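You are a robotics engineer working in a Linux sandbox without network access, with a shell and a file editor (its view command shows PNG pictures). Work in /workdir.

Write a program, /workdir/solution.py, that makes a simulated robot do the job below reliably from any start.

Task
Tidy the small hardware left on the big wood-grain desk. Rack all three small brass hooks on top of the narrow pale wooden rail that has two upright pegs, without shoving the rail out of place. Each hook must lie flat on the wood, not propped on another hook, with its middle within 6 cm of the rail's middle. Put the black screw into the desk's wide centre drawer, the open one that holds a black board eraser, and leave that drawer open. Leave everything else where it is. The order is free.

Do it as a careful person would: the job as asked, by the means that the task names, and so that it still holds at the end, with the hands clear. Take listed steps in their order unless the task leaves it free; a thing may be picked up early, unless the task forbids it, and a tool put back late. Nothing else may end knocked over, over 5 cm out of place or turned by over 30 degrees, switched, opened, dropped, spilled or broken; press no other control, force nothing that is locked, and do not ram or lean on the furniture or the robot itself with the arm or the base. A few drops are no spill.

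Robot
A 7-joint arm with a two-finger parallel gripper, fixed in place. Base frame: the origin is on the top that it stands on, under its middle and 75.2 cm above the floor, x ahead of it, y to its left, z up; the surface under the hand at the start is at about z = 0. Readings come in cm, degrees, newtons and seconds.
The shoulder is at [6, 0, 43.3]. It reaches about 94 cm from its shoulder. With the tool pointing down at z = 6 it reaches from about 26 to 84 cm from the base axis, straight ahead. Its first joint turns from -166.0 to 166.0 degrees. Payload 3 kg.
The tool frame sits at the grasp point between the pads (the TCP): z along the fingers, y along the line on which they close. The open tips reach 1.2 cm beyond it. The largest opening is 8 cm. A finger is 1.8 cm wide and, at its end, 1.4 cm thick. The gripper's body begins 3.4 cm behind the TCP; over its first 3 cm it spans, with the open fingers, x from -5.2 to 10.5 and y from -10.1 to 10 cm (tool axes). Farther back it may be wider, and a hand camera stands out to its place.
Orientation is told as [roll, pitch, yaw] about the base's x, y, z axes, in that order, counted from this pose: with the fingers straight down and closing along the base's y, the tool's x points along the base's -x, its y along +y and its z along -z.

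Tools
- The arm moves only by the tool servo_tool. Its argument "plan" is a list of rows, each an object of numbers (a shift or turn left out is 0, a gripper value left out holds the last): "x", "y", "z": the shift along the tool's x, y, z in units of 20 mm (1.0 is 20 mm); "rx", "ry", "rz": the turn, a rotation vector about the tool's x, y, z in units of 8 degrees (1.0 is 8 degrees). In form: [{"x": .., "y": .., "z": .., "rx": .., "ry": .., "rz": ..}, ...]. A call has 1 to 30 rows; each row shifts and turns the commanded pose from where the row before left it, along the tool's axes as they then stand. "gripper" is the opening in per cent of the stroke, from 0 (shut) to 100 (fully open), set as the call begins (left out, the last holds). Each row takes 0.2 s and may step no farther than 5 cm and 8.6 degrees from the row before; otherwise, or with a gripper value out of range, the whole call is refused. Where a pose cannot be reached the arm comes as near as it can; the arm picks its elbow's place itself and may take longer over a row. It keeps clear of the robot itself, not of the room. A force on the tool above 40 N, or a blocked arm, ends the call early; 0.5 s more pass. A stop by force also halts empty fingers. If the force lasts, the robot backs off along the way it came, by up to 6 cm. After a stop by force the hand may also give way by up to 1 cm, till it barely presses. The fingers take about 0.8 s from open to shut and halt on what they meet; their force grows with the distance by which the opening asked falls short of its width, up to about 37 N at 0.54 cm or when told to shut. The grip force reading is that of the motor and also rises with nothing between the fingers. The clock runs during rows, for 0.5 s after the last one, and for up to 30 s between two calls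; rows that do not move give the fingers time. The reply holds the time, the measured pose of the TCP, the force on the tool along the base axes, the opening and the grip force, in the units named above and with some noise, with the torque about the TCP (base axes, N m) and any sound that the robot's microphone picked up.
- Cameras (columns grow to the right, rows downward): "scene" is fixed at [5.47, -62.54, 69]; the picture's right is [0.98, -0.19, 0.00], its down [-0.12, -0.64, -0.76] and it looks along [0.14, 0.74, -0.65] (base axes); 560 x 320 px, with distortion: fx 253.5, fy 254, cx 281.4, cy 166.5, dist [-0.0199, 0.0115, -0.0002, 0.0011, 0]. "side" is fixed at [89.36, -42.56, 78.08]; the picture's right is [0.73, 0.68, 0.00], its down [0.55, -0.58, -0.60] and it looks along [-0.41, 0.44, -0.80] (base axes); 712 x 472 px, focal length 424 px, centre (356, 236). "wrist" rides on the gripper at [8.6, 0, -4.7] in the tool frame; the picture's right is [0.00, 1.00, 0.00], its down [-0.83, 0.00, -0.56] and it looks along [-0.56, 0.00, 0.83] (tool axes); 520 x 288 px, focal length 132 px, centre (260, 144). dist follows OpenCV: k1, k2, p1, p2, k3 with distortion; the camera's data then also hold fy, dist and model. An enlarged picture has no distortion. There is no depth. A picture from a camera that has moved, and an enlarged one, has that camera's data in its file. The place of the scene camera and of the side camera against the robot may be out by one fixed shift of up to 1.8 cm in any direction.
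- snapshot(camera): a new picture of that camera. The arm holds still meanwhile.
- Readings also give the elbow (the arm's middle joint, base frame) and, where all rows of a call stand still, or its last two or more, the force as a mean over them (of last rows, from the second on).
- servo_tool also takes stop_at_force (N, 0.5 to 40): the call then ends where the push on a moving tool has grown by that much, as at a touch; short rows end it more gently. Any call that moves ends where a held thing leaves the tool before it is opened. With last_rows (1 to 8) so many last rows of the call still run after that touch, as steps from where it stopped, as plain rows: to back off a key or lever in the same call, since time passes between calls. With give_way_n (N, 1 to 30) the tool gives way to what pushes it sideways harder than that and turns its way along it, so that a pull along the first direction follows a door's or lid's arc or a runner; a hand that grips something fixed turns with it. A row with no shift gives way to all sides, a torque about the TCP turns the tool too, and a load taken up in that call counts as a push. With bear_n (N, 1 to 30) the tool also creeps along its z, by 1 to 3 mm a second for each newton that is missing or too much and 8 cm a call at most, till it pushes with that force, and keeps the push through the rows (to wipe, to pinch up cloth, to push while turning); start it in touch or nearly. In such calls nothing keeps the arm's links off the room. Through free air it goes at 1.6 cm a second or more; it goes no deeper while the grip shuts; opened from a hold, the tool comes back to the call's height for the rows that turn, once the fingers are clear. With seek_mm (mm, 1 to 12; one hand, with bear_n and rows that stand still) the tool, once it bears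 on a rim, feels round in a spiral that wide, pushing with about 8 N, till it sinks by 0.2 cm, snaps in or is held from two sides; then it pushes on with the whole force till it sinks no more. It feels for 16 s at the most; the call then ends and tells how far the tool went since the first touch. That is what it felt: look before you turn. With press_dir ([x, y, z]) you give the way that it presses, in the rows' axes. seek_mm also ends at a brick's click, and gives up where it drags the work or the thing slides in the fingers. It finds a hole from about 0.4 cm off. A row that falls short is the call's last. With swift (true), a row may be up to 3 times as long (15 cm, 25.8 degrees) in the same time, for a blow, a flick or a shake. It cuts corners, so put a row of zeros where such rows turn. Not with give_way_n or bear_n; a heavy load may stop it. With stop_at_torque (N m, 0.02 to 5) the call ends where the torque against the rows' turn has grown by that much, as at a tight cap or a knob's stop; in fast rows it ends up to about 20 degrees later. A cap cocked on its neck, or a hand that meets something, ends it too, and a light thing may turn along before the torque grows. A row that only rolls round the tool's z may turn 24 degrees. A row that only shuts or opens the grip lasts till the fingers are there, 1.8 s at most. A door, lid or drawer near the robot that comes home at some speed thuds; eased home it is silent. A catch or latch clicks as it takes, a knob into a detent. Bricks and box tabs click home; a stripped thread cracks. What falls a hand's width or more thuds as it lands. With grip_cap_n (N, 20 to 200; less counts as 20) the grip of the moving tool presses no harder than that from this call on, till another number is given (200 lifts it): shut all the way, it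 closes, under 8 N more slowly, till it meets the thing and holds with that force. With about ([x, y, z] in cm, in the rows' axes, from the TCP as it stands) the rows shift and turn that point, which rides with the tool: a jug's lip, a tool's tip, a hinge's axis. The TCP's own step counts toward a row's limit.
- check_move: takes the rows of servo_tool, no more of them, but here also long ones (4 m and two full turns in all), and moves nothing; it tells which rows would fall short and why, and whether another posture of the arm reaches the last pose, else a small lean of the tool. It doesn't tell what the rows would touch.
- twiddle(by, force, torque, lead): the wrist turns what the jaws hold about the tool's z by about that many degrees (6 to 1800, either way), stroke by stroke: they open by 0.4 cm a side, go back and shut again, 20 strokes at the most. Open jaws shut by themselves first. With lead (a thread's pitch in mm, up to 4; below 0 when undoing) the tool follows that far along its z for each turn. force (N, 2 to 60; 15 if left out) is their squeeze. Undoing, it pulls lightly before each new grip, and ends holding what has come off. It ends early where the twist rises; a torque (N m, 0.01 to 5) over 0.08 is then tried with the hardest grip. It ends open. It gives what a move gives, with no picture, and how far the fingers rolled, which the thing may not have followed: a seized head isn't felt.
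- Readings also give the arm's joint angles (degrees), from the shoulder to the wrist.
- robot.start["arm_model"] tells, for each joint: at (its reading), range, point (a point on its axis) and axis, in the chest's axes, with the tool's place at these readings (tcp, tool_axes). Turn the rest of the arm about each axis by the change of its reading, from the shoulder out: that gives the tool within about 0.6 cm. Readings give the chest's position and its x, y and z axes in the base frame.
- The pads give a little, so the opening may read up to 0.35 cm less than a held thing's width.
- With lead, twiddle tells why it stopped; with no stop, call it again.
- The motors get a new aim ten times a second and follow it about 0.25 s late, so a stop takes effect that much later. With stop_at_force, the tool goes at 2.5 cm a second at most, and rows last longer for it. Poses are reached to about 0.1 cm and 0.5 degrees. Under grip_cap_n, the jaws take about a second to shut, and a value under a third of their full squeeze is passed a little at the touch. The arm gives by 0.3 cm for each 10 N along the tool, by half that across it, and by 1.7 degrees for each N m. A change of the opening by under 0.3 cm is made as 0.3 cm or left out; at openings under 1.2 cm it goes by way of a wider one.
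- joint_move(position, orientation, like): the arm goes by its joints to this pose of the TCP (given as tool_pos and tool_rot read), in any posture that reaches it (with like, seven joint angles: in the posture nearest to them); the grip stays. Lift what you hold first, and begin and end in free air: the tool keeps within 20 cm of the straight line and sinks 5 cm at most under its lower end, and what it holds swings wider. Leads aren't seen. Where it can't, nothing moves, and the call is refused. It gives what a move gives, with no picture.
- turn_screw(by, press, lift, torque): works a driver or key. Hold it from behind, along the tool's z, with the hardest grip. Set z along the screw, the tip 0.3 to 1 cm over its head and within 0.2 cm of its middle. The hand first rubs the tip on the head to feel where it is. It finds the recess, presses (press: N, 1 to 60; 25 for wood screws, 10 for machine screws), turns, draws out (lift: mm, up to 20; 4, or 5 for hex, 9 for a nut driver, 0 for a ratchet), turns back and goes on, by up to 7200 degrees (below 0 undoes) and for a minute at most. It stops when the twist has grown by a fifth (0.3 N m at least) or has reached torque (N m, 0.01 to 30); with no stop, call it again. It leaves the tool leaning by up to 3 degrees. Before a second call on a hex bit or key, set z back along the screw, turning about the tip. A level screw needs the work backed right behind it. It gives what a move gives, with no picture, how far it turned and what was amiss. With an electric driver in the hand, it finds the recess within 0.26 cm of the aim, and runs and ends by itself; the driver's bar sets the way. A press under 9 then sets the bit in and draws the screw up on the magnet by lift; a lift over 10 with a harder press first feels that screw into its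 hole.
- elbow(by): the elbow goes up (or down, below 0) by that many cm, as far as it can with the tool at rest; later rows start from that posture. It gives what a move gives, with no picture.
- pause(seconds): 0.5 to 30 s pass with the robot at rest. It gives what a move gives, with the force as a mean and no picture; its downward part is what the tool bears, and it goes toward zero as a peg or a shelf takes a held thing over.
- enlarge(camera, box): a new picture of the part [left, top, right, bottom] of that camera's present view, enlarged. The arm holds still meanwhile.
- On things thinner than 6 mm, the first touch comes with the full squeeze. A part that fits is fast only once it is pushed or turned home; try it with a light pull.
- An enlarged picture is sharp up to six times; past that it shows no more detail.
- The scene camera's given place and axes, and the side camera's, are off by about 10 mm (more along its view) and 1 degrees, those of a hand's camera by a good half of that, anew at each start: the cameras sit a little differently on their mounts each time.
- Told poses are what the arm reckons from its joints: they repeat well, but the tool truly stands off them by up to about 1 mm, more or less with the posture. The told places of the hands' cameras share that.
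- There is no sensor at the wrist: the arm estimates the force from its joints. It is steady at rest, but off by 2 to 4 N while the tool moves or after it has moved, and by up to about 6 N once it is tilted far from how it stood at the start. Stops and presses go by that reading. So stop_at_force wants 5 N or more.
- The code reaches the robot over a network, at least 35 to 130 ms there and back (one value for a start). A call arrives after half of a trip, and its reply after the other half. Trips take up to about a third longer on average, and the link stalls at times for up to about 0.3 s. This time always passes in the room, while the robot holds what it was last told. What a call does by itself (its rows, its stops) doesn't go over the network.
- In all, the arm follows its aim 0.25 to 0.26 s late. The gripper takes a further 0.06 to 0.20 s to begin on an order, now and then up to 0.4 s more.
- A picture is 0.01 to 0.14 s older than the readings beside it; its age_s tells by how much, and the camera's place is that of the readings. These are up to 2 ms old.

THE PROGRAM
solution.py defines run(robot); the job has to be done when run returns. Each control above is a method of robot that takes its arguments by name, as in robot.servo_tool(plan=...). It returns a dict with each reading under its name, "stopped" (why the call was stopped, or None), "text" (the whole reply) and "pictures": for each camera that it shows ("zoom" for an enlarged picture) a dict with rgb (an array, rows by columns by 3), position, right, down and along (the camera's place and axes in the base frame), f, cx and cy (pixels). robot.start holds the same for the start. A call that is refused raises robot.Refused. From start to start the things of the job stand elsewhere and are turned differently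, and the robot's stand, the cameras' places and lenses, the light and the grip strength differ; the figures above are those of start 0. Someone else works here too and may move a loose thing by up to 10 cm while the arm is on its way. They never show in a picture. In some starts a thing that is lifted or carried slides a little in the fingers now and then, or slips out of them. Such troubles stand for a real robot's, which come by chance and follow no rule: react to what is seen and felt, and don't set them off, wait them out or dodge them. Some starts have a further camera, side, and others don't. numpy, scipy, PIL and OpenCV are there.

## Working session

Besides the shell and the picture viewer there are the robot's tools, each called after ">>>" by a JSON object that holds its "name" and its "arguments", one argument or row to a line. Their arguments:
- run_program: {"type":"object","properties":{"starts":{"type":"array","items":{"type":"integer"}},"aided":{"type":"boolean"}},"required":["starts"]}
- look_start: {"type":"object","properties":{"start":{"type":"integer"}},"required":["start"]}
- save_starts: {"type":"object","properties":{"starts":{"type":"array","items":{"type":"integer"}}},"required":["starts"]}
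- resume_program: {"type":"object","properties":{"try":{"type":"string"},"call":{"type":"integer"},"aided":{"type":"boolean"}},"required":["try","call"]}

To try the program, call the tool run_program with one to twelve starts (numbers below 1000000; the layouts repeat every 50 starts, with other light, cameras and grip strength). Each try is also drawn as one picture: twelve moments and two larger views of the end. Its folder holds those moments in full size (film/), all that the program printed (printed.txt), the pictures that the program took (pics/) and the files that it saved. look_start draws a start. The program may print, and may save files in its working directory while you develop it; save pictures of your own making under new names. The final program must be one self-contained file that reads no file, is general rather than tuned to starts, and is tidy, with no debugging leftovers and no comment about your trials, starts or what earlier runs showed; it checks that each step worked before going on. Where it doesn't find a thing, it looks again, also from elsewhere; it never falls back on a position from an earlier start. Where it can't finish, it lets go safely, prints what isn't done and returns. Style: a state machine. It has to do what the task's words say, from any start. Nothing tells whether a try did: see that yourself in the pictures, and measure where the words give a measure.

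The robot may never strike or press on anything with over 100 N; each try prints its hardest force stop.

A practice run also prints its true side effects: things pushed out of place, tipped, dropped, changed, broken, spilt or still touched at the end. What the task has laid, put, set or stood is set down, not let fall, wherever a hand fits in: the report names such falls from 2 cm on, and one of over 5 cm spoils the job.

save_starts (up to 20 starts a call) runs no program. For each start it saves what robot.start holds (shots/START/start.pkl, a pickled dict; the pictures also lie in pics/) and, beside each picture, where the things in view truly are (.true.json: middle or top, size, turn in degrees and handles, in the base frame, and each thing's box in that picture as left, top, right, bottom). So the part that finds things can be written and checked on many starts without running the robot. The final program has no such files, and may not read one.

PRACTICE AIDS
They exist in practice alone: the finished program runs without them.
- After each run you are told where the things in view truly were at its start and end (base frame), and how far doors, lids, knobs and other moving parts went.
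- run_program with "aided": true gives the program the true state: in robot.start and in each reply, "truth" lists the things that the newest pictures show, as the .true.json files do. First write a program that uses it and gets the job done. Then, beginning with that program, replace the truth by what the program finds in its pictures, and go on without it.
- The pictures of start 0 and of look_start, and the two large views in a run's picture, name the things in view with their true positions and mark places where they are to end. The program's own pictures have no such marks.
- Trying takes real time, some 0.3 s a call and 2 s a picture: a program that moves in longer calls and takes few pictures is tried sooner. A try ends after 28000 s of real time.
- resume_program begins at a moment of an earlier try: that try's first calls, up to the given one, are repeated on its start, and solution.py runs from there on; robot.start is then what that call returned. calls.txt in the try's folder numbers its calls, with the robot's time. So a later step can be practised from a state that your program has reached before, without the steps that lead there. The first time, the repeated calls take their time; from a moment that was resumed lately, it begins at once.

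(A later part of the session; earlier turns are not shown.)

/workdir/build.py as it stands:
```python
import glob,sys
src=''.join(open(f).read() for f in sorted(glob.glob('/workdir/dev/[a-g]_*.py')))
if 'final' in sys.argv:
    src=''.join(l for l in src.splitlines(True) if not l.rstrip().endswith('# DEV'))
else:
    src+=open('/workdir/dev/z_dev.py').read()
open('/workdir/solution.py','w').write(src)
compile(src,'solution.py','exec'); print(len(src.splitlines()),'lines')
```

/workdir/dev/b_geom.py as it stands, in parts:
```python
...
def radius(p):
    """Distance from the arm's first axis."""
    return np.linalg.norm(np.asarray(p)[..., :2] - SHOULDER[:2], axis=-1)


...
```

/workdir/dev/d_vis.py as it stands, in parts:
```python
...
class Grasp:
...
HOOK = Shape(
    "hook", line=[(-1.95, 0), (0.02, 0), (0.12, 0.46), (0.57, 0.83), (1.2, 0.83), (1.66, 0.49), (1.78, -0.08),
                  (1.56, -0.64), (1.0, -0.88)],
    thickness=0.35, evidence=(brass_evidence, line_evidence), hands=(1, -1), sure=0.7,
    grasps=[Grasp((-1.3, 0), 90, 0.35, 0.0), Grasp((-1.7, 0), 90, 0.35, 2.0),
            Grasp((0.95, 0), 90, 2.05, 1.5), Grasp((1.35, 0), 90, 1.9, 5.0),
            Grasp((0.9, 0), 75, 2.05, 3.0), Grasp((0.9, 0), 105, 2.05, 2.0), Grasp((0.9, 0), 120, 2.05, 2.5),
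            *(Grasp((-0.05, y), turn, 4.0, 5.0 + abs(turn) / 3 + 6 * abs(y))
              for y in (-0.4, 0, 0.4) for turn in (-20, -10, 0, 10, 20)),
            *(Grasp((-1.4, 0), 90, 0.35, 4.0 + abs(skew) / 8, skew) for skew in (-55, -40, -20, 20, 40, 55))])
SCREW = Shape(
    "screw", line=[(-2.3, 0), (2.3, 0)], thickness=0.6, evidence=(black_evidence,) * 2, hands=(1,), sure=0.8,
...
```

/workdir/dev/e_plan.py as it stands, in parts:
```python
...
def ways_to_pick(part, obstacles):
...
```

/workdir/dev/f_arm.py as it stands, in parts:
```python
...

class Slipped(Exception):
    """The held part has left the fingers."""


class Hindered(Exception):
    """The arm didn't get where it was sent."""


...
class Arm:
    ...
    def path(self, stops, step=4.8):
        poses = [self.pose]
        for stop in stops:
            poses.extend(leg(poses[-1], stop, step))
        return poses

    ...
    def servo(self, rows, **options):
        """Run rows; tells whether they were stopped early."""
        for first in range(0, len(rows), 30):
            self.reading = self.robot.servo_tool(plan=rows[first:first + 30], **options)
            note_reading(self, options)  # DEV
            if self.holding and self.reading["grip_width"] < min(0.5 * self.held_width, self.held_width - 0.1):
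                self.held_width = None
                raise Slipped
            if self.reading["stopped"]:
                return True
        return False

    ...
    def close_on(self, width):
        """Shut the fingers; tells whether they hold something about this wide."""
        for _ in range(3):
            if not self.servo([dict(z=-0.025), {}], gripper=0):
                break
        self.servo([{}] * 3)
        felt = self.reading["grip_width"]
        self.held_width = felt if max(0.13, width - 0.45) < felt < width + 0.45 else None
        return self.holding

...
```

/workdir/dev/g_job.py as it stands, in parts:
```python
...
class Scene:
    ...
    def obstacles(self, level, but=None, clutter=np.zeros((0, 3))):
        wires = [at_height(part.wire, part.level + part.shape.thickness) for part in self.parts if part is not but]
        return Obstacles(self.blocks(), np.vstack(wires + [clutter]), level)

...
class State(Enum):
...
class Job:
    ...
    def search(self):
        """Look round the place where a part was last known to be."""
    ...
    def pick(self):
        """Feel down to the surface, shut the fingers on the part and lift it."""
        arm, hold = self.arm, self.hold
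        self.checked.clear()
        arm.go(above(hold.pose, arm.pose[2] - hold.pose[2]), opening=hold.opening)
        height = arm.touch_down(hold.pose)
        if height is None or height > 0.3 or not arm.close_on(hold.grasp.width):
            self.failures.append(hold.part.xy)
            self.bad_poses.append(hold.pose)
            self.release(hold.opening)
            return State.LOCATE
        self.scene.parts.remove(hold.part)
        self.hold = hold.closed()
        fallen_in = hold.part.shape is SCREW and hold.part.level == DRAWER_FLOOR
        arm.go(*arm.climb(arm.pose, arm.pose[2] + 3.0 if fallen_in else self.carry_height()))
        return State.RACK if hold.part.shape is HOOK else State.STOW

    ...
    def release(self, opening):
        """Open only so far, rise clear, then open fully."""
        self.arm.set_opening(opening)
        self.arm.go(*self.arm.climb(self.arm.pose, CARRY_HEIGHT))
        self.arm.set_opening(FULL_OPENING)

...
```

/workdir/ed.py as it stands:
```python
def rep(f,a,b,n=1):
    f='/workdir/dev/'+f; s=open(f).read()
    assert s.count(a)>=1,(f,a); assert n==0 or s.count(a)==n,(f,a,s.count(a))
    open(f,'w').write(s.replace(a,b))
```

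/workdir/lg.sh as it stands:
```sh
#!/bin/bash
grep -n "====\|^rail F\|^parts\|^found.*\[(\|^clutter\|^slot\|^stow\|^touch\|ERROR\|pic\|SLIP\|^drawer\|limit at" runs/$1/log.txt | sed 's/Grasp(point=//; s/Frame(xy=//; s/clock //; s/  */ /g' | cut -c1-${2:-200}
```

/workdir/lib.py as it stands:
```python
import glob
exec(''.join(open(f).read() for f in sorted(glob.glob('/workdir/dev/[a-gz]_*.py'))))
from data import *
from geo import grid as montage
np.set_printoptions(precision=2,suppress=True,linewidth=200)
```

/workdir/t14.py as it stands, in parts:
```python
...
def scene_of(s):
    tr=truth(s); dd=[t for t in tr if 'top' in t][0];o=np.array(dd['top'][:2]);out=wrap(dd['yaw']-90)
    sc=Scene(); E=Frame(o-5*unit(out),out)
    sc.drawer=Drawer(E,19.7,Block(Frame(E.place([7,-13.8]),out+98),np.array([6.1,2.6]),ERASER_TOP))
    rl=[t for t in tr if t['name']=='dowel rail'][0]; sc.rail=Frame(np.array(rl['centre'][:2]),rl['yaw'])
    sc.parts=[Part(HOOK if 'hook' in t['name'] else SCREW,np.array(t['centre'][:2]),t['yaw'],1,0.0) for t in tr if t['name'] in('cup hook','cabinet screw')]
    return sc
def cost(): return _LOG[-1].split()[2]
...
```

```bash
cd /workdir; grep -n "====\|^rail F\|SLIP" runs/012_start10/log.txt | cut -c1-90 | head -24; ./lg.sh 012_start14 170 | sed -n '28,$p' | grep -v "\[pic"
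```

```text
1:==== FIND_DRAWER clock 0
22:==== SURVEY clock 16
79:rail Frame(xy=([22.35, 36.59]), yaw=(63.61957353871402))
82:==== CHOOSE clock 58
83:==== LOCATE clock 58
95:==== PICK clock 75
107:==== STOW clock 89
126:==== CHECK_DRAWER clock 116
132:==== CHOOSE clock 118
133:==== CHECK_RAIL clock 118
140:rail Frame(xy=([22.35, 36.62]), yaw=(63.616371259500795))
143:==== CHOOSE clock 123
144:==== LOCATE clock 123
153:==== PICK clock 126
165:==== RACK clock 139
171:rail Frame(xy=([22.35, 36.59]), yaw=(63.5944781929685))
187:==== CHECK_RAIL clock 153
193:rail Frame(xy=([22.33, 36.57]), yaw=(63.60262029871079))
196:==== CHOOSE clock 154
197:==== LOCATE clock 154
209:==== PICK clock 161
221:==== RACK clock 175
227:rail Frame(xy=([22.33, 36.6 ]), yaw=(63.60364455425244))
243:==== CHECK_RAIL clock 193
98:touch True [-0.02 0.03 0.11] early 0.00
103:==== CHECK_DRAWER 95
108:found -8.7 [('screw', ([ 58.93, -19.15]), 45, 1, 1.0)]
109:==== CHOOSE 97
110:==== CHECK_RAIL 97
117:rail ([ 29.26, -45.54]), yaw=(105.91760231173518))
120:==== CHOOSE 102
121:==== LOCATE 102
126:found 0.0 [('hook', ([ 36.38, -36.17]), 315, 1, 1.0)]
129:clutter 0 hold ((0.95, 0), closing=90, width=2.05, cost=1.5, skew=0.0), 0, 0, (3.91), ([ 37.05, -36.84, 1.25, 315.01, 0. , -0. ]))
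130:==== PICK 105
137:touch True [-0.02 -0.05 -0.04] early 0.00
142:==== RACK 118
146:SLIPPED [ 36.04 -43.47 8.53 16.54 -14.39 -4.58]
147:==== SEARCH 121
158:rail ([ 29.26, -45.54]), yaw=(105.94512936032228))
160:found 0.0 [('hook', ([ 36.54, -42.3 ]), 38, -1, 1.0), ('hook', ([ 46.1 , -44.61]), 191, 1, 0.94)]
162:==== CHOOSE 127
163:==== CHECK_RAIL 127
169:rail ([ 29.27, -45.54]), yaw=(105.9015323349553))
172:==== CHOOSE 132
173:==== LOCATE 132
178:found 0.0 [('hook', ([ 36.52, -42.35]), 399, -1, 1.0)]
181:clutter 0 hold ((0.95, 0), closing=90, width=2.05, cost=1.5, skew=0.0), 180, 0, (3.91), ([ 37.26, -41.76, 1.25, 398.85, 0. , 0. ]))
182:==== PICK 134
189:touch True [ 0.01 -0. -0.03] early 0.00
194:SLIPPED [ 37.31 -41.72 7.1 38.9 -0.03 -0.28]
195:==== SEARCH 148
206:rail ([ 29.27, -45.53]), yaw=(105.93207709793813))
208:found 0.0 [('hook', ([ 34.23, -43.33]), 153, -1, 0.98), ('hook', ([ 46.12, -44.65]), 191, 1, 0.89)]
209:==== CHOOSE 153
210:==== CHECK_RAIL 153
216:rail ([ 29.26, -45.56]), yaw=(105.86901452808527))
219:==== CHOOSE 156
220:==== LOCATE 156
225:found 0.0 [('hook', ([ 34.18, -43.31]), 152, -1, 0.76)]
228:clutter 0 hold ((-1.4, 0), closing=90, width=0.35, cost=9.0, skew=-40), 0, 0, (6.046826468993193), ([ 35.42, -43.96, 1.25, 12.09, 0. , 0. ]))
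229:==== PICK 159
236:touch True [ 0.02 0.05 -0.03] early 0.00
241:==== RACK 174
247:rail ([ 29.27, -45.55]), yaw=(105.86566061903355))
251:slot (([ 3.53, -0. ]), (90.0), 0, ([ 29.65, -41.77, 4.25, 15.87, 0. , 0. ]))
258:touch True [-0.04 -0.02 -0.03] early 0.00
263:==== CHECK_RAIL 187
269:rail ([ 29.33, -45.75]), yaw=(105.86066360478587))
270:found 3.0 [('hook', ([ 27.92, -42.43]), 196, -1, 0.96)]
272:==== CHOOSE 188
273:==== LOCATE 188
278:found 0.0 [('hook', ([ 46.07, -44.66]), 191, 1, 1.0)]
281:clutter 0 hold ((-1.3, 0), closing=90, width=0.35, cost=0.0, skew=0.0), 180, 0, (2.1500000000000004), ([ 47.34, -44.41, 1.25, 371.34, 0. , 0. ]))
282:==== PICK 190
289:touch True [ 0.07 -0.07 -0.03] early 0.00
294:==== RACK 204
300:rail ([ 29.33, -45.74]), yaw=(105.80963009644779))
301:found 3.0 [('hook', ([ 27.92, -42.44]), 196, -1, 0.94)]
304:slot (([0.29, 0. ]), (90.0), 0, ([ 30.5 , -45.11, 4.25, 375.81, 0. , 0. ]))
311:touch True [ 0.02 -0.09 -0.04] early 0.00
316:==== CHECK_RAIL 218
322:rail ([ 29.3 , -45.64]), yaw=(105.89139245884502))
323:found 3.0 [('hook', ([ 29.22, -45.47]), 197, 1, 0.98), ('hook', ([ 27.9 , -42.39]), 196, -1, 0.97)]
325:==== CHOOSE 221
326:==== LOCATE 221
331:found 0.0 [('hook', ([ 25.39, -22.35]), 257, 1, 1.0)]
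334:clutter 0 hold ((-1.3, 0), closing=90, width=0.35, cost=0.0, skew=0.0), 180, 0, (2.1500000000000004), ([ 25.69, -21.08, 1.25, 436.75, 0. , 0. ]))
335:==== PICK 224
342:touch True [-0.07 -0.04 -0.03] early 0.00
347:==== RACK 239
353:rail ([ 29.31, -45.66]), yaw=(105.86503980323413))
354:found 3.0 [('hook', ([ 27.91, -42.41]), 196, -1, 0.96), ('hook', ([ 29.23, -45.47]), 196, 1, 0.94)]
357:slot (([-3.24, -0. ]), (90.0), 0, ([ 31.45, -48.42, 4.25, 375.87, 0. , 0. ]))
364:touch True [-0.05 -0.03 -0.01] early 0.00
369:==== CHECK_RAIL 253
375:rail ([ 29.3 , -45.66]), yaw=(105.87076523716358))
376:found 3.0 [('hook', ([ 27.9, -42.4]), 195, -1, 0.97), ('hook', ([ 30.21, -48.69]), 196, 1, 0.97), ('hook', ([ 29.21, -45.47]), 196, 1, 0.96)]
378:==== CHOOSE 255
379:==== CHECK_DRAWER 255
387:found -8.7 [('screw', ([ 58.86, -19.22]), 45, 1, 1.0)]
388:==== CHOOSE 260
```

View /workdir/runs/012_start14/film.png

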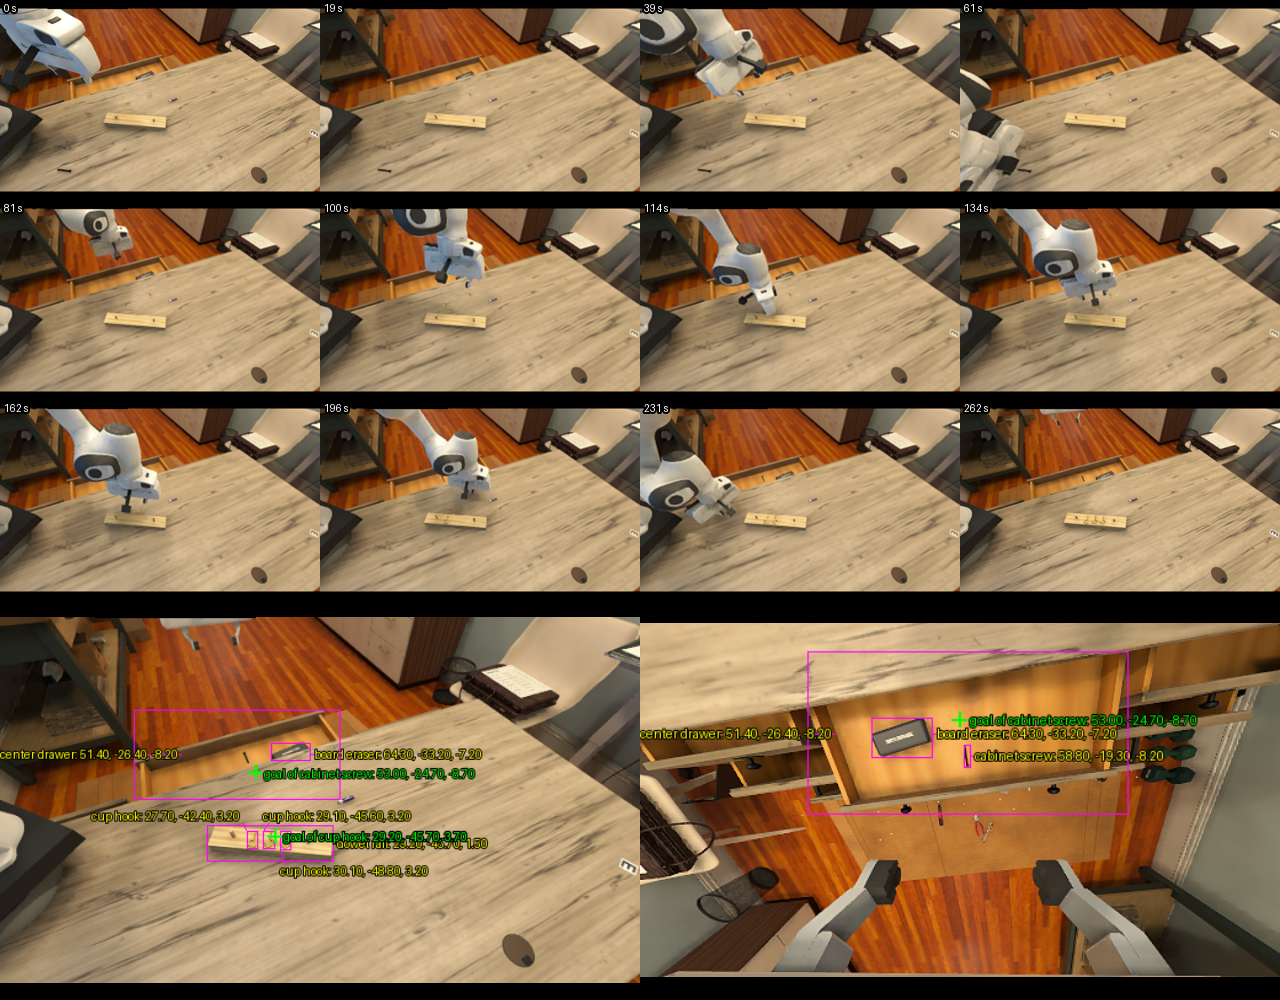

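```bash
cd /workdir && cat > slips.py <<'EOF'
import glob,re,os,collections,sys
S=collections.defaultdict(list)
for r in sorted(glob.glob('runs/0*_start*')):
    if not os.path.exists(r+'/log.txt') or int(r[5:8])<6: continue
    g=None; cur=None; L=open(r+'/log.txt').read().split('\n')
    for i,l in enumerate(L):
        m=re.search(r'hold \(Grasp\(point=\((.*?)\), closing=(-?\d+), width=([\d.]+)(?:.*skew=(-?[\d.]+))?\), (\d+), (-?\d+)',l) or re.search(r'hold \(Grasp\(point=\((.*?)\), closing=(-?\d+), width=([\d.]+), cost=[\d.]+()\), (\d+), (-?\d+)',l)
        if m: g=(m[1],m[2],m[3].replace('0.6','0.85'),'skew' if m[4] and float(m[4]) else ''); pitch=m[6]
        if l.startswith('==== PICK') and g: cur=[r[5:],pitch,'ok','']; S[g].append(cur)
        if cur and "'gripper': 0}" in l: cur[3]=re.search(r' w(-?[\d.]+)',l)[1]
        if l.startswith('SLIPPED') and cur: cur[2]='SLIP'
        if l.startswith('==== LOCATE') and cur and [x for x in L[:i] if x.startswith('====')][-1].startswith('==== PICK'): cur[2]='MISS'
for g,v in sorted(S.items()):
    print(g,len(v),[x for x in v if x[2]!='ok' or len(v)<12])
EOF
python slips.py; sed -n 137,147p runs/012_start14/log.txt | sed 's/ q \[[^]]*\]//; s/  */ /g' | cut -c1-220;  sed -n 189,195p runs/012_start14/log.txt | sed 's/ q \[[^]]*\]//; s/  */ /g' | cut -c1-220
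```

```text
('-1.3, 0', '90', '0.35', '') 85 []
('-1.4, 0', '90', '0.35', 'skew') 1 [['012_start14', '0', 'ok', '0.24']]
('0, 0', '0', '5.05', '') 1 [['009_start23', '-30', 'ok', '4.91']]
('0, 0', '90', '0.85', '') 27 [['006_start1', '0', 'SLIP', '0.81'], ['007_start4', '0', 'SLIP', '0.81']]
('0, 0', '90', '0.85', 'skew') 1 [['012_start6', '0', 'ok', '0.82']]
('0.9, 0', '105', '2.05', '') 1 [['007_start8', '-40', 'ok', '2.00']]
('0.9, 0', '75', '2.05', '') 1 [['012_start6', '0', 'ok', '1.87']]
('0.95, 0', '90', '2.05', '') 7 [['007_start22', '0', 'ok', '1.93'], ['007_start3', '15', 'ok', '1.86'], ['007_start32', '15', 'ok', '1.88'], ['009_start15', '0', 'ok', '1.91'], ['009_start23', '0', 'ok', '1.93'], ['012_start14', '0', 'SLIP', '1.87'], ['012_start14', '0', 'SLIP', '1.87']]
('1.0, 0', '90', '0.85', '') 3 [['007_start33', '-35', 'ok', '0.82'], ['009_start33', '-35', 'ok', '0.84'], ['011_start4', '-5', 'ok', '0.70']]
('1.35, 0', '90', '1.9', '') 1 [['006_start30', '-35', 'ok', '1.89']]
touch True [-0.02 -0.05 -0.04] early 0.00
 t115.4 [ 37.03 -36.89 1.21 -44.7 0.14 0. ] w1.87 F [-0.5 -0.4 2.2] {'gripper': 0} 
 t116.5 [ 37.03 -36.89 1.21 -44.7 0.14 0. ] w1.87 F [-0.5 -0.4 2.2] 
go [ 37.03 -36.89 8.05 -44.7 0.14 0. ]
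 t118.1 [ 37.02 -36.8 8.1 -44.7 0.07 0.07] w1.87 F [-0.3 -0.5 0.6] 
==== RACK clock 118
ranked cost 2.5 = 2.5 + 0.0
go [ 36.04 -43.46 8.55 17.06 -14.34 -4.4 ]
 t120.7 [ 36.04 -43.47 8.53 16.54 -14.39 -4.58] w0.29 F [-0.1 -2.3 2.7] 
SLIPPED [ 36.04 -43.47 8.53 16.54 -14.39 -4.58]
==== SEARCH clock 121
touch True [ 0.01 -0. -0.03] early 0.00
 t145.5 [ 37.27 -41.76 1.22 38.9 -0.03 -0.28] w1.87 F [-0.6 -2.4 0.6] {'gripper': 0} 
 t146.7 [ 37.27 -41.76 1.22 38.9 -0.03 -0.28] w1.87 F [-0.6 -2.4 0.6] 
go [ 37.27 -41.76 8.05 38.9 -0.03 -0.28]
 t147.8 [ 37.31 -41.72 7.1 38.9 -0.03 -0.28] w0.00 F [-1.5 -0.1 -0.6] stopped in row 4: the held thing left the tool; the commanded pose is now the measured one 
SLIPPED [ 37.31 -41.72 7.1 38.9 -0.03 -0.28]
==== SEARCH clock 148
```

```bash
cd /workdir && for r in 006_start1 007_start4; do grep -B14 "^SLIPPED" runs/$r/log.txt | sed 's/ q \[[^]]*\]//; s/  */ /g' | cut -c1-200; echo; done; python - <<'EOF'
import glob,re,os
# width drift while carrying
for r in sorted(glob.glob('/workdir/runs/0*_start*')):
    if not os.path.exists(r+'/log.txt') or int(r[14:17])<6: continue
    out=[]; cur=None
    for l in open(r+'/log.txt'):
        if not l.startswith('   t'): continue
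        w=float(re.search(r' w(-?[\d.]+)',l)[1])
        if "'gripper': 0}" in l: cur=[]; 
        elif "'gripper'" in l and cur is not None:
            if cur and max(cur)-min(cur)>0.025: out.append(cur)
            cur=None
        elif cur is not None: cur.append(w)
    if out: print(r[14:],out)
EOF
```

```text
 t80.1 [27.08 63.01 1.26 89.8 -0.4 0.1 ] w0.81 F [ 0.3 -1.7 -1.5] {'gripper': 0} 
 t81.0 [27.08 63.01 1.26 89.8 -0.4 0.1 ] w0.81 F [ 0.1 -1.5 -1.6] 
go [27.08 63.01 8.41 89.8 -0.4 0.1 ]
 t82.6 [27.03 63.1 8.4 89.8 -0.4 0.1 ] w0.81 F [ 0.9 -0.8 -2.6] 
==== STOW clock 83
ranked cost 1.1 = 1.1 + 0.0
check [ 64.5 38.28 -7.31 160.09 9.4 -3.41] d 66.7 spin 127 every row is in reach
stow (([9.5, 3. ]), -10, ([ 64.5 , 38.28, -7.31, 160.09, 9.4 , -3.41]))
go [ 64.5 38.28 8.41 160.09 9.4 -3.41]
 t85.8 [ 43.05 52.47 8.38 119.57 3.83 -1.28] w0.00 F [ 0.7 -1.5 -1.2] stopped in row 7: the held thing left the tool; the commanded pose is now the measured one 
 TEXT ition: [-0.0, -0.01, 43.3]
chest axes: [[1.0, -0.0001, 0.0], [0.0001, 1.0, 0.0], [0.0, 0.0, 1.0]]
heard: thud
stopped in row 7: the held thing left the tool; the commanded pose is now the measured one
SLIPPED [ 43.05 52.47 8.38 119.57 3.83 -1.28]

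 t73.7 [ 16.37 29.38 1.24 102.5 -0.08 -0.12] w0.81 F [-2.1 -0.4 1.4] {'gripper': 0} 
 t74.6 [ 16.37 29.38 1.24 102.5 -0.08 -0.12] w0.81 F [-2.1 -0.4 1.3] 
go [ 16.37 29.38 8.41 102.5 -0.08 -0.12]
 t76.2 [ 16.36 29.33 8.42 102.5 -0.17 -0.14] w0.81 F [ 0. -1.7 1.1] 
==== STOW clock 76
ranked cost 1.2 = 0.3 + 0.9
check [ 19.35 58.16 -7.45 135.06 -0. 0. ] d 59.1 spin 58 every row is in reach
stow (([12.5, -0. ]), 0, ([ 19.35, 58.16, -7.45, 135.06, -0. , 0. ]))
go [ 19.35 58.16 8.41 135.06 -0. 0. ]
 t79.0 [ 17.35 38.58 8.43 113.9 -0.1 -0.26] w0.00 F [-1.8 -1.1 1.6] stopped in row 3: the held thing left the tool; the commanded pose is now the measured one 
 TEXT hest position: [-0.0, 0.01, 43.3]
chest axes: [[1.0, 0.0, 0.0], [0.0, 1.0, 0.0], [0.0, 0.0, 1.0]]
heard: thud
stopped in row 3: the held thing left the tool; the commanded pose is now the measured one
SLIPPED [ 17.35 38.58 8.43 113.9 -0.1 -0.26]

006_start0 [[0.78, 0.78, 0.69, 0.69, 0.69, 0.69]]
006_start1 [[0.81, 0.81, 0.0]]
006_start17 [[0.88, 0.88, 0.77, 0.77, 0.77, 0.75, 0.75]]
007_start22 [[0.78, 0.78, 0.67, 0.67, 0.67, 0.67]]
007_start4 [[0.81, 0.81, 0.0]]
007_start8 [[0.81, 0.81, 0.7, 0.7, 0.7, 0.7, 0.7], [2.0, 2.0, 2.0, 2.0, 1.94, 1.94, 1.94]]
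009_start10 [[0.76, 0.76, 0.64, 0.64, 0.64, 0.64, 0.64, 0.64]]
009_start38 [[0.78, 0.78, 0.69, 0.69, 0.69, 0.69, 0.69, 0.69]]
009_start4 [[0.79, 0.79, 0.7, 0.7, 0.7, 0.7, 0.7]]
012_start10 [[0.76, 0.76, 0.67, 0.67, 0.67, 0.67, 0.67]]
012_start14 [[0.77, 0.77, 0.67, 0.67, 0.67, 0.67, 0.67], [1.87, 1.87, 0.29], [1.87, 0.0]]
012_start2 [[0.7, 0.7, 0.73, 0.73, 0.73, 0.73, 0.73]]
012_start6 [[1.87, 1.87, 1.87, 1.84, 1.84, 1.84, 1.84]]
012_start9 [[0.82, 0.82, 0.7, 0.7, 0.66, 0.66, 0.66]]
```

```bash
cd /workdir && cat t14.py u6.py
```

```text
from lib import *
from lib import _LOG
import time,sys
def scene_of(s):
    tr=truth(s); dd=[t for t in tr if 'top' in t][0];o=np.array(dd['top'][:2]);out=wrap(dd['yaw']-90)
    sc=Scene(); E=Frame(o-5*unit(out),out)
    sc.drawer=Drawer(E,19.7,Block(Frame(E.place([7,-13.8]),out+98),np.array([6.1,2.6]),ERASER_TOP))
    rl=[t for t in tr if t['name']=='dowel rail'][0]; sc.rail=Frame(np.array(rl['centre'][:2]),rl['yaw'])
    sc.parts=[Part(HOOK if 'hook' in t['name'] else SCREW,np.array(t['centre'][:2]),t['yaw'],1,0.0) for t in tr if t['name'] in('cup hook','cabinet screw')]
    return sc
def cost(): return _LOG[-1].split()[2]
if __name__=='__main__':
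  for s in range(40):
    sc=scene_of(s); txt=f'{s:2d} '; t0=time.time()
    for p in sorted(sc.parts,key=lambda p:p.shape is HOOK):
        h=next(ways_to_pick(p,sc.obstacles(0,p)),None)
        if h is None: txt+=f'| NO PICK r{radius(p.xy):.0f}'; continue
        txt+=f'| {p.shape.name[0]} r{radius(p.xy):.0f} g{p.shape.grasps.index(h.grasp)} p{h.pitch} c{cost()}'
        sc.parts.remove(p)
        if p.shape is HOOK:
            q=next(ways_to_rack(h,sc.rail,sc.on_rail(),sc.obstacles(RAIL_TOP)),None)
            if q: l=sc.rail.local(q.part.xy); txt+=f' >{l[0]:.1f},{l[1]:.0f},{wrap(q.part.yaw-sc.rail.yaw):.0f} p{q.pitch} c{cost()} '
        else:
            q=next(ways_to_stow(h,sc.drawer,sc.obstacles(DRAWER_FLOOR)),None)
            if q: l=sc.drawer.edge.local(q.part.xy); txt+=f' >{l[0]:.0f},{l[1]:.0f} y{wrap(q.pose[3]-sc.drawer.edge.yaw):.0f} p{q.pitch} c{cost()} '
        if q is None: txt+=' NO PLACE'
        else: sc.parts.append(q.part)
    print(txt,'%.0fs'%(time.time()-t0),flush=True)
from t14 import *
rng=np.random.default_rng(int(sys.argv[2]) if len(sys.argv)>2 else 0)
bad=[];C=[];T=[]
for k in range(120):
    s=k%40; sc=scene_of(s); E=sc.drawer.edge
    if sys.argv[1]=='drawer':
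        while True:
            p=Part(SCREW,E.place([rng.uniform(0,19.7),rng.uniform(-18,18) if k%2 else rng.uniform(-29,29)]),rng.uniform(0,180),1,DRAWER_FLOOR); l=E.local(p.wire)
            if l[:,0].max()<19.25 and np.abs(l[:,1]).max()<28.5 and sc.drawer.eraser.distance(at_height(p.wire,DRAWER_FLOOR)).min()>0.4: break
        info=(s,E.local(p.xy).round(1).tolist(),round(wrap(p.yaw-E.yaw,-90,180)),round(radius(p.xy)))
    else:
        while True:
            p=Part(HOOK,sc.rail.place([rng.uniform(-16,16),rng.uniform(-7,7)]),rng.uniform(0,360),rng.choice([-1,1]),0.0)
            gap=Block(sc.rail,RAIL_HALF,3.).distance(at_height(p.wire,0.)).min()-0.17
            if 0.1<gap<2.5 and on_desk(E,p.wire).all() and 24<radius(p.xy)<80: break
        sc.parts=[]
        info=(s,sc.rail.local(p.xy).round(1).tolist(),round(wrap(p.yaw-sc.rail.yaw)),round(gap,1),round(radius(p.xy)))
    t=time.time(); h=next(ways_to_pick(p,sc.obstacles(p.level,p)),None); T.append(time.time()-t)
    if h is None: bad.append(info)
    else: C.append((float(cost()),h.grasp.closing,h.grasp.skew,h.pitch))
print(len(bad),'of 120 without hold',str(bad).replace('np.float64',''))
print('cost pct',np.percentile([c[0] for c in C],[50,75,90,100]),'time max %.1f'%max(T))
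from collections import Counter
print(Counter((c[1],c[2]) for c in C))
```

```bash
cd /workdir && cat > t16.py <<'EOF'
from t14 import *
from collections import Counter
C=Counter(); out=[]
for s in range(40):
    sc=scene_of(s)
    for p in sc.parts:
        for hand in (1,-1) if p.shape is HOOK else (1,):
            p.hand=hand
            h=next(ways_to_pick(p,sc.obstacles(0,p)),None)
            key=h and (p.shape.name,h.grasp.point,h.grasp.closing,h.grasp.skew); C[key]+=1
            if h is None or h.grasp.cost>0: out.append(f'{s} r{radius(p.xy):.0f} {key} p{h and h.pitch} c{cost()}')
        p.hand=1
print(C); print('; '.join(out))
EOF
python - <<'EOF'
from ed import rep
rep('d_vis.py','''            Grasp((0.95, 0), 90, 2.05, 1.5), Grasp((1.35, 0), 90, 1.9, 5.0),
            Grasp((0.9, 0), 75, 2.05, 3.0), Grasp((0.9, 0), 105, 2.05, 2.0), Grasp((0.9, 0), 120, 2.05, 2.5),
            *(Grasp((-0.05, y), turn, 4.0, 5.0 + abs(turn) / 3 + 6 * abs(y))
              for y in (-0.4, 0, 0.4) for turn in (-20, -10, 0, 10, 20)),
            *(Grasp((-1.4, 0), 90, 0.35, 4.0 + abs(skew) / 8, skew) for skew in (-55, -40, -20, 20, 40, 55))])
''','''            *(Grasp((-1.4, 0), 90, 0.35, 2.0 + abs(skew) / 8, skew) for skew in (-55, -40, -20, 20, 40, 55)),
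            *(Grasp((0.9, 0), closing, 2.05, 8.0) for closing in (75, 90, 105, 120)), Grasp((1.35, 0), 90, 1.9, 11.0),
            *(Grasp((-0.05, y), turn, 4.0, 10.0 + abs(turn) / 3 + 6 * abs(y))
              for y in (-0.4, 0, 0.4) for turn in (-20, -10, 0, 10, 20))])
''')
rep('d_vis.py','''    grasps=[Grasp((-1.3, 0), 90, 0.35, 0.0), Grasp((-1.7, 0), 90, 0.35, 2.0),''','''    grasps=[Grasp((-1.3, 0), 90, 0.35, 0.0), Grasp((-1.7, 0), 90, 0.35, 2.0), Grasp((-2.1, 0), 90, 0.35, 5.0),''')
EOF
python t16.py
```

```text
Counter({('hook', (-1.3, 0), 90, 0.0): 228, ('screw', (0, 0), 90, 0): 35, ('screw', (-1.0, 0), 90, 0): 3, ('hook', (0.9, 0), 120, 0.0): 2, ('hook', (1.35, 0), 90, 0.0): 2, ('hook', (-1.4, 0), 90, -40): 1, ('hook', (-1.4, 0), 90, 40): 1, ('screw', (0, 0), 90, 20): 1, ('hook', (0.9, 0), 75, 0.0): 1, ('hook', (-0.05, 0), 0, 0.0): 1, ('screw', (0, 0), 0, 0.0): 1, ('hook', (-1.4, 0), 90, 20): 1, ('hook', (-1.4, 0), 90, -20): 1})
6 r44 ('hook', (-1.4, 0), 90, -40) p0 c7.2; 6 r44 ('hook', (-1.4, 0), 90, 40) p0 c7.2; 6 r70 ('screw', (0, 0), 90, 20) p0 c2.6; 8 r85 ('hook', (0.9, 0), 120, 0.0) p-40 c20.3; 8 r85 ('hook', (0.9, 0), 75, 0.0) p-40 c20.4; 21 r64 ('hook', (0.9, 0), 120, 0.0) p5 c10.3; 21 r64 ('hook', (-0.05, 0), 0, 0.0) p15 c11.5; 23 r83 ('screw', (0, 0), 0, 0.0) p-30 c9.2; 24 r23 ('screw', (-1.0, 0), 90, 0) p-10 c2.6; 30 r86 ('hook', (1.35, 0), 90, 0.0) p-35 c20.8; 30 r86 ('hook', (1.35, 0), 90, 0.0) p-35 c20.8; 33 r85 ('screw', (-1.0, 0), 90, 0) p-35 c10.5; 37 r83 ('hook', (-1.4, 0), 90, 20) p-30 c16.0; 37 r83 ('hook', (-1.4, 0), 90, -20) p-30 c16.0; 39 r29 ('screw', (-1.0, 0), 90, 0) p5 c2.9
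```

```bash
cd /workdir && python - <<'EOF'
from ed import rep
rep('d_vis.py',''' Grasp((-2.1, 0), 90, 0.35, 5.0),''','')
rep('f_arm.py','''            if self.holding and self.reading["grip_width"] < min(0.5 * self.held_width, self.held_width - 0.1):
                self.held_width = None
                raise Slipped
''','''            width = self.reading["grip_width"]
            if self.holding and width < min(0.5 * self.held_width, self.held_width - 0.1):
                self.held_width = width if width > EMPTY_WIDTH else None
                raise Hindered if self.holding else Slipped
''')
rep('f_arm.py','max(0.13, width - 0.45)','max(EMPTY_WIDTH, width - 0.45)')
rep('f_arm.py','''class Slipped(Exception):''','''EMPTY_WIDTH = 0.13      # shut fingers that read less than this hold nothing


class Slipped(Exception):''')
rep('f_arm.py','''    """The arm didn't get where it was sent."""''','''    """The arm didn't get where it was sent, or the held part has turned over in the fingers."""''')
rep('g_job.py','''            self.release(hold.opening)
            return State.LOCATE
''','''            self.release(hold.opening)
            return State.CHOOSE
''')
EOF
python build.py
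```

```text
1608 lines
```

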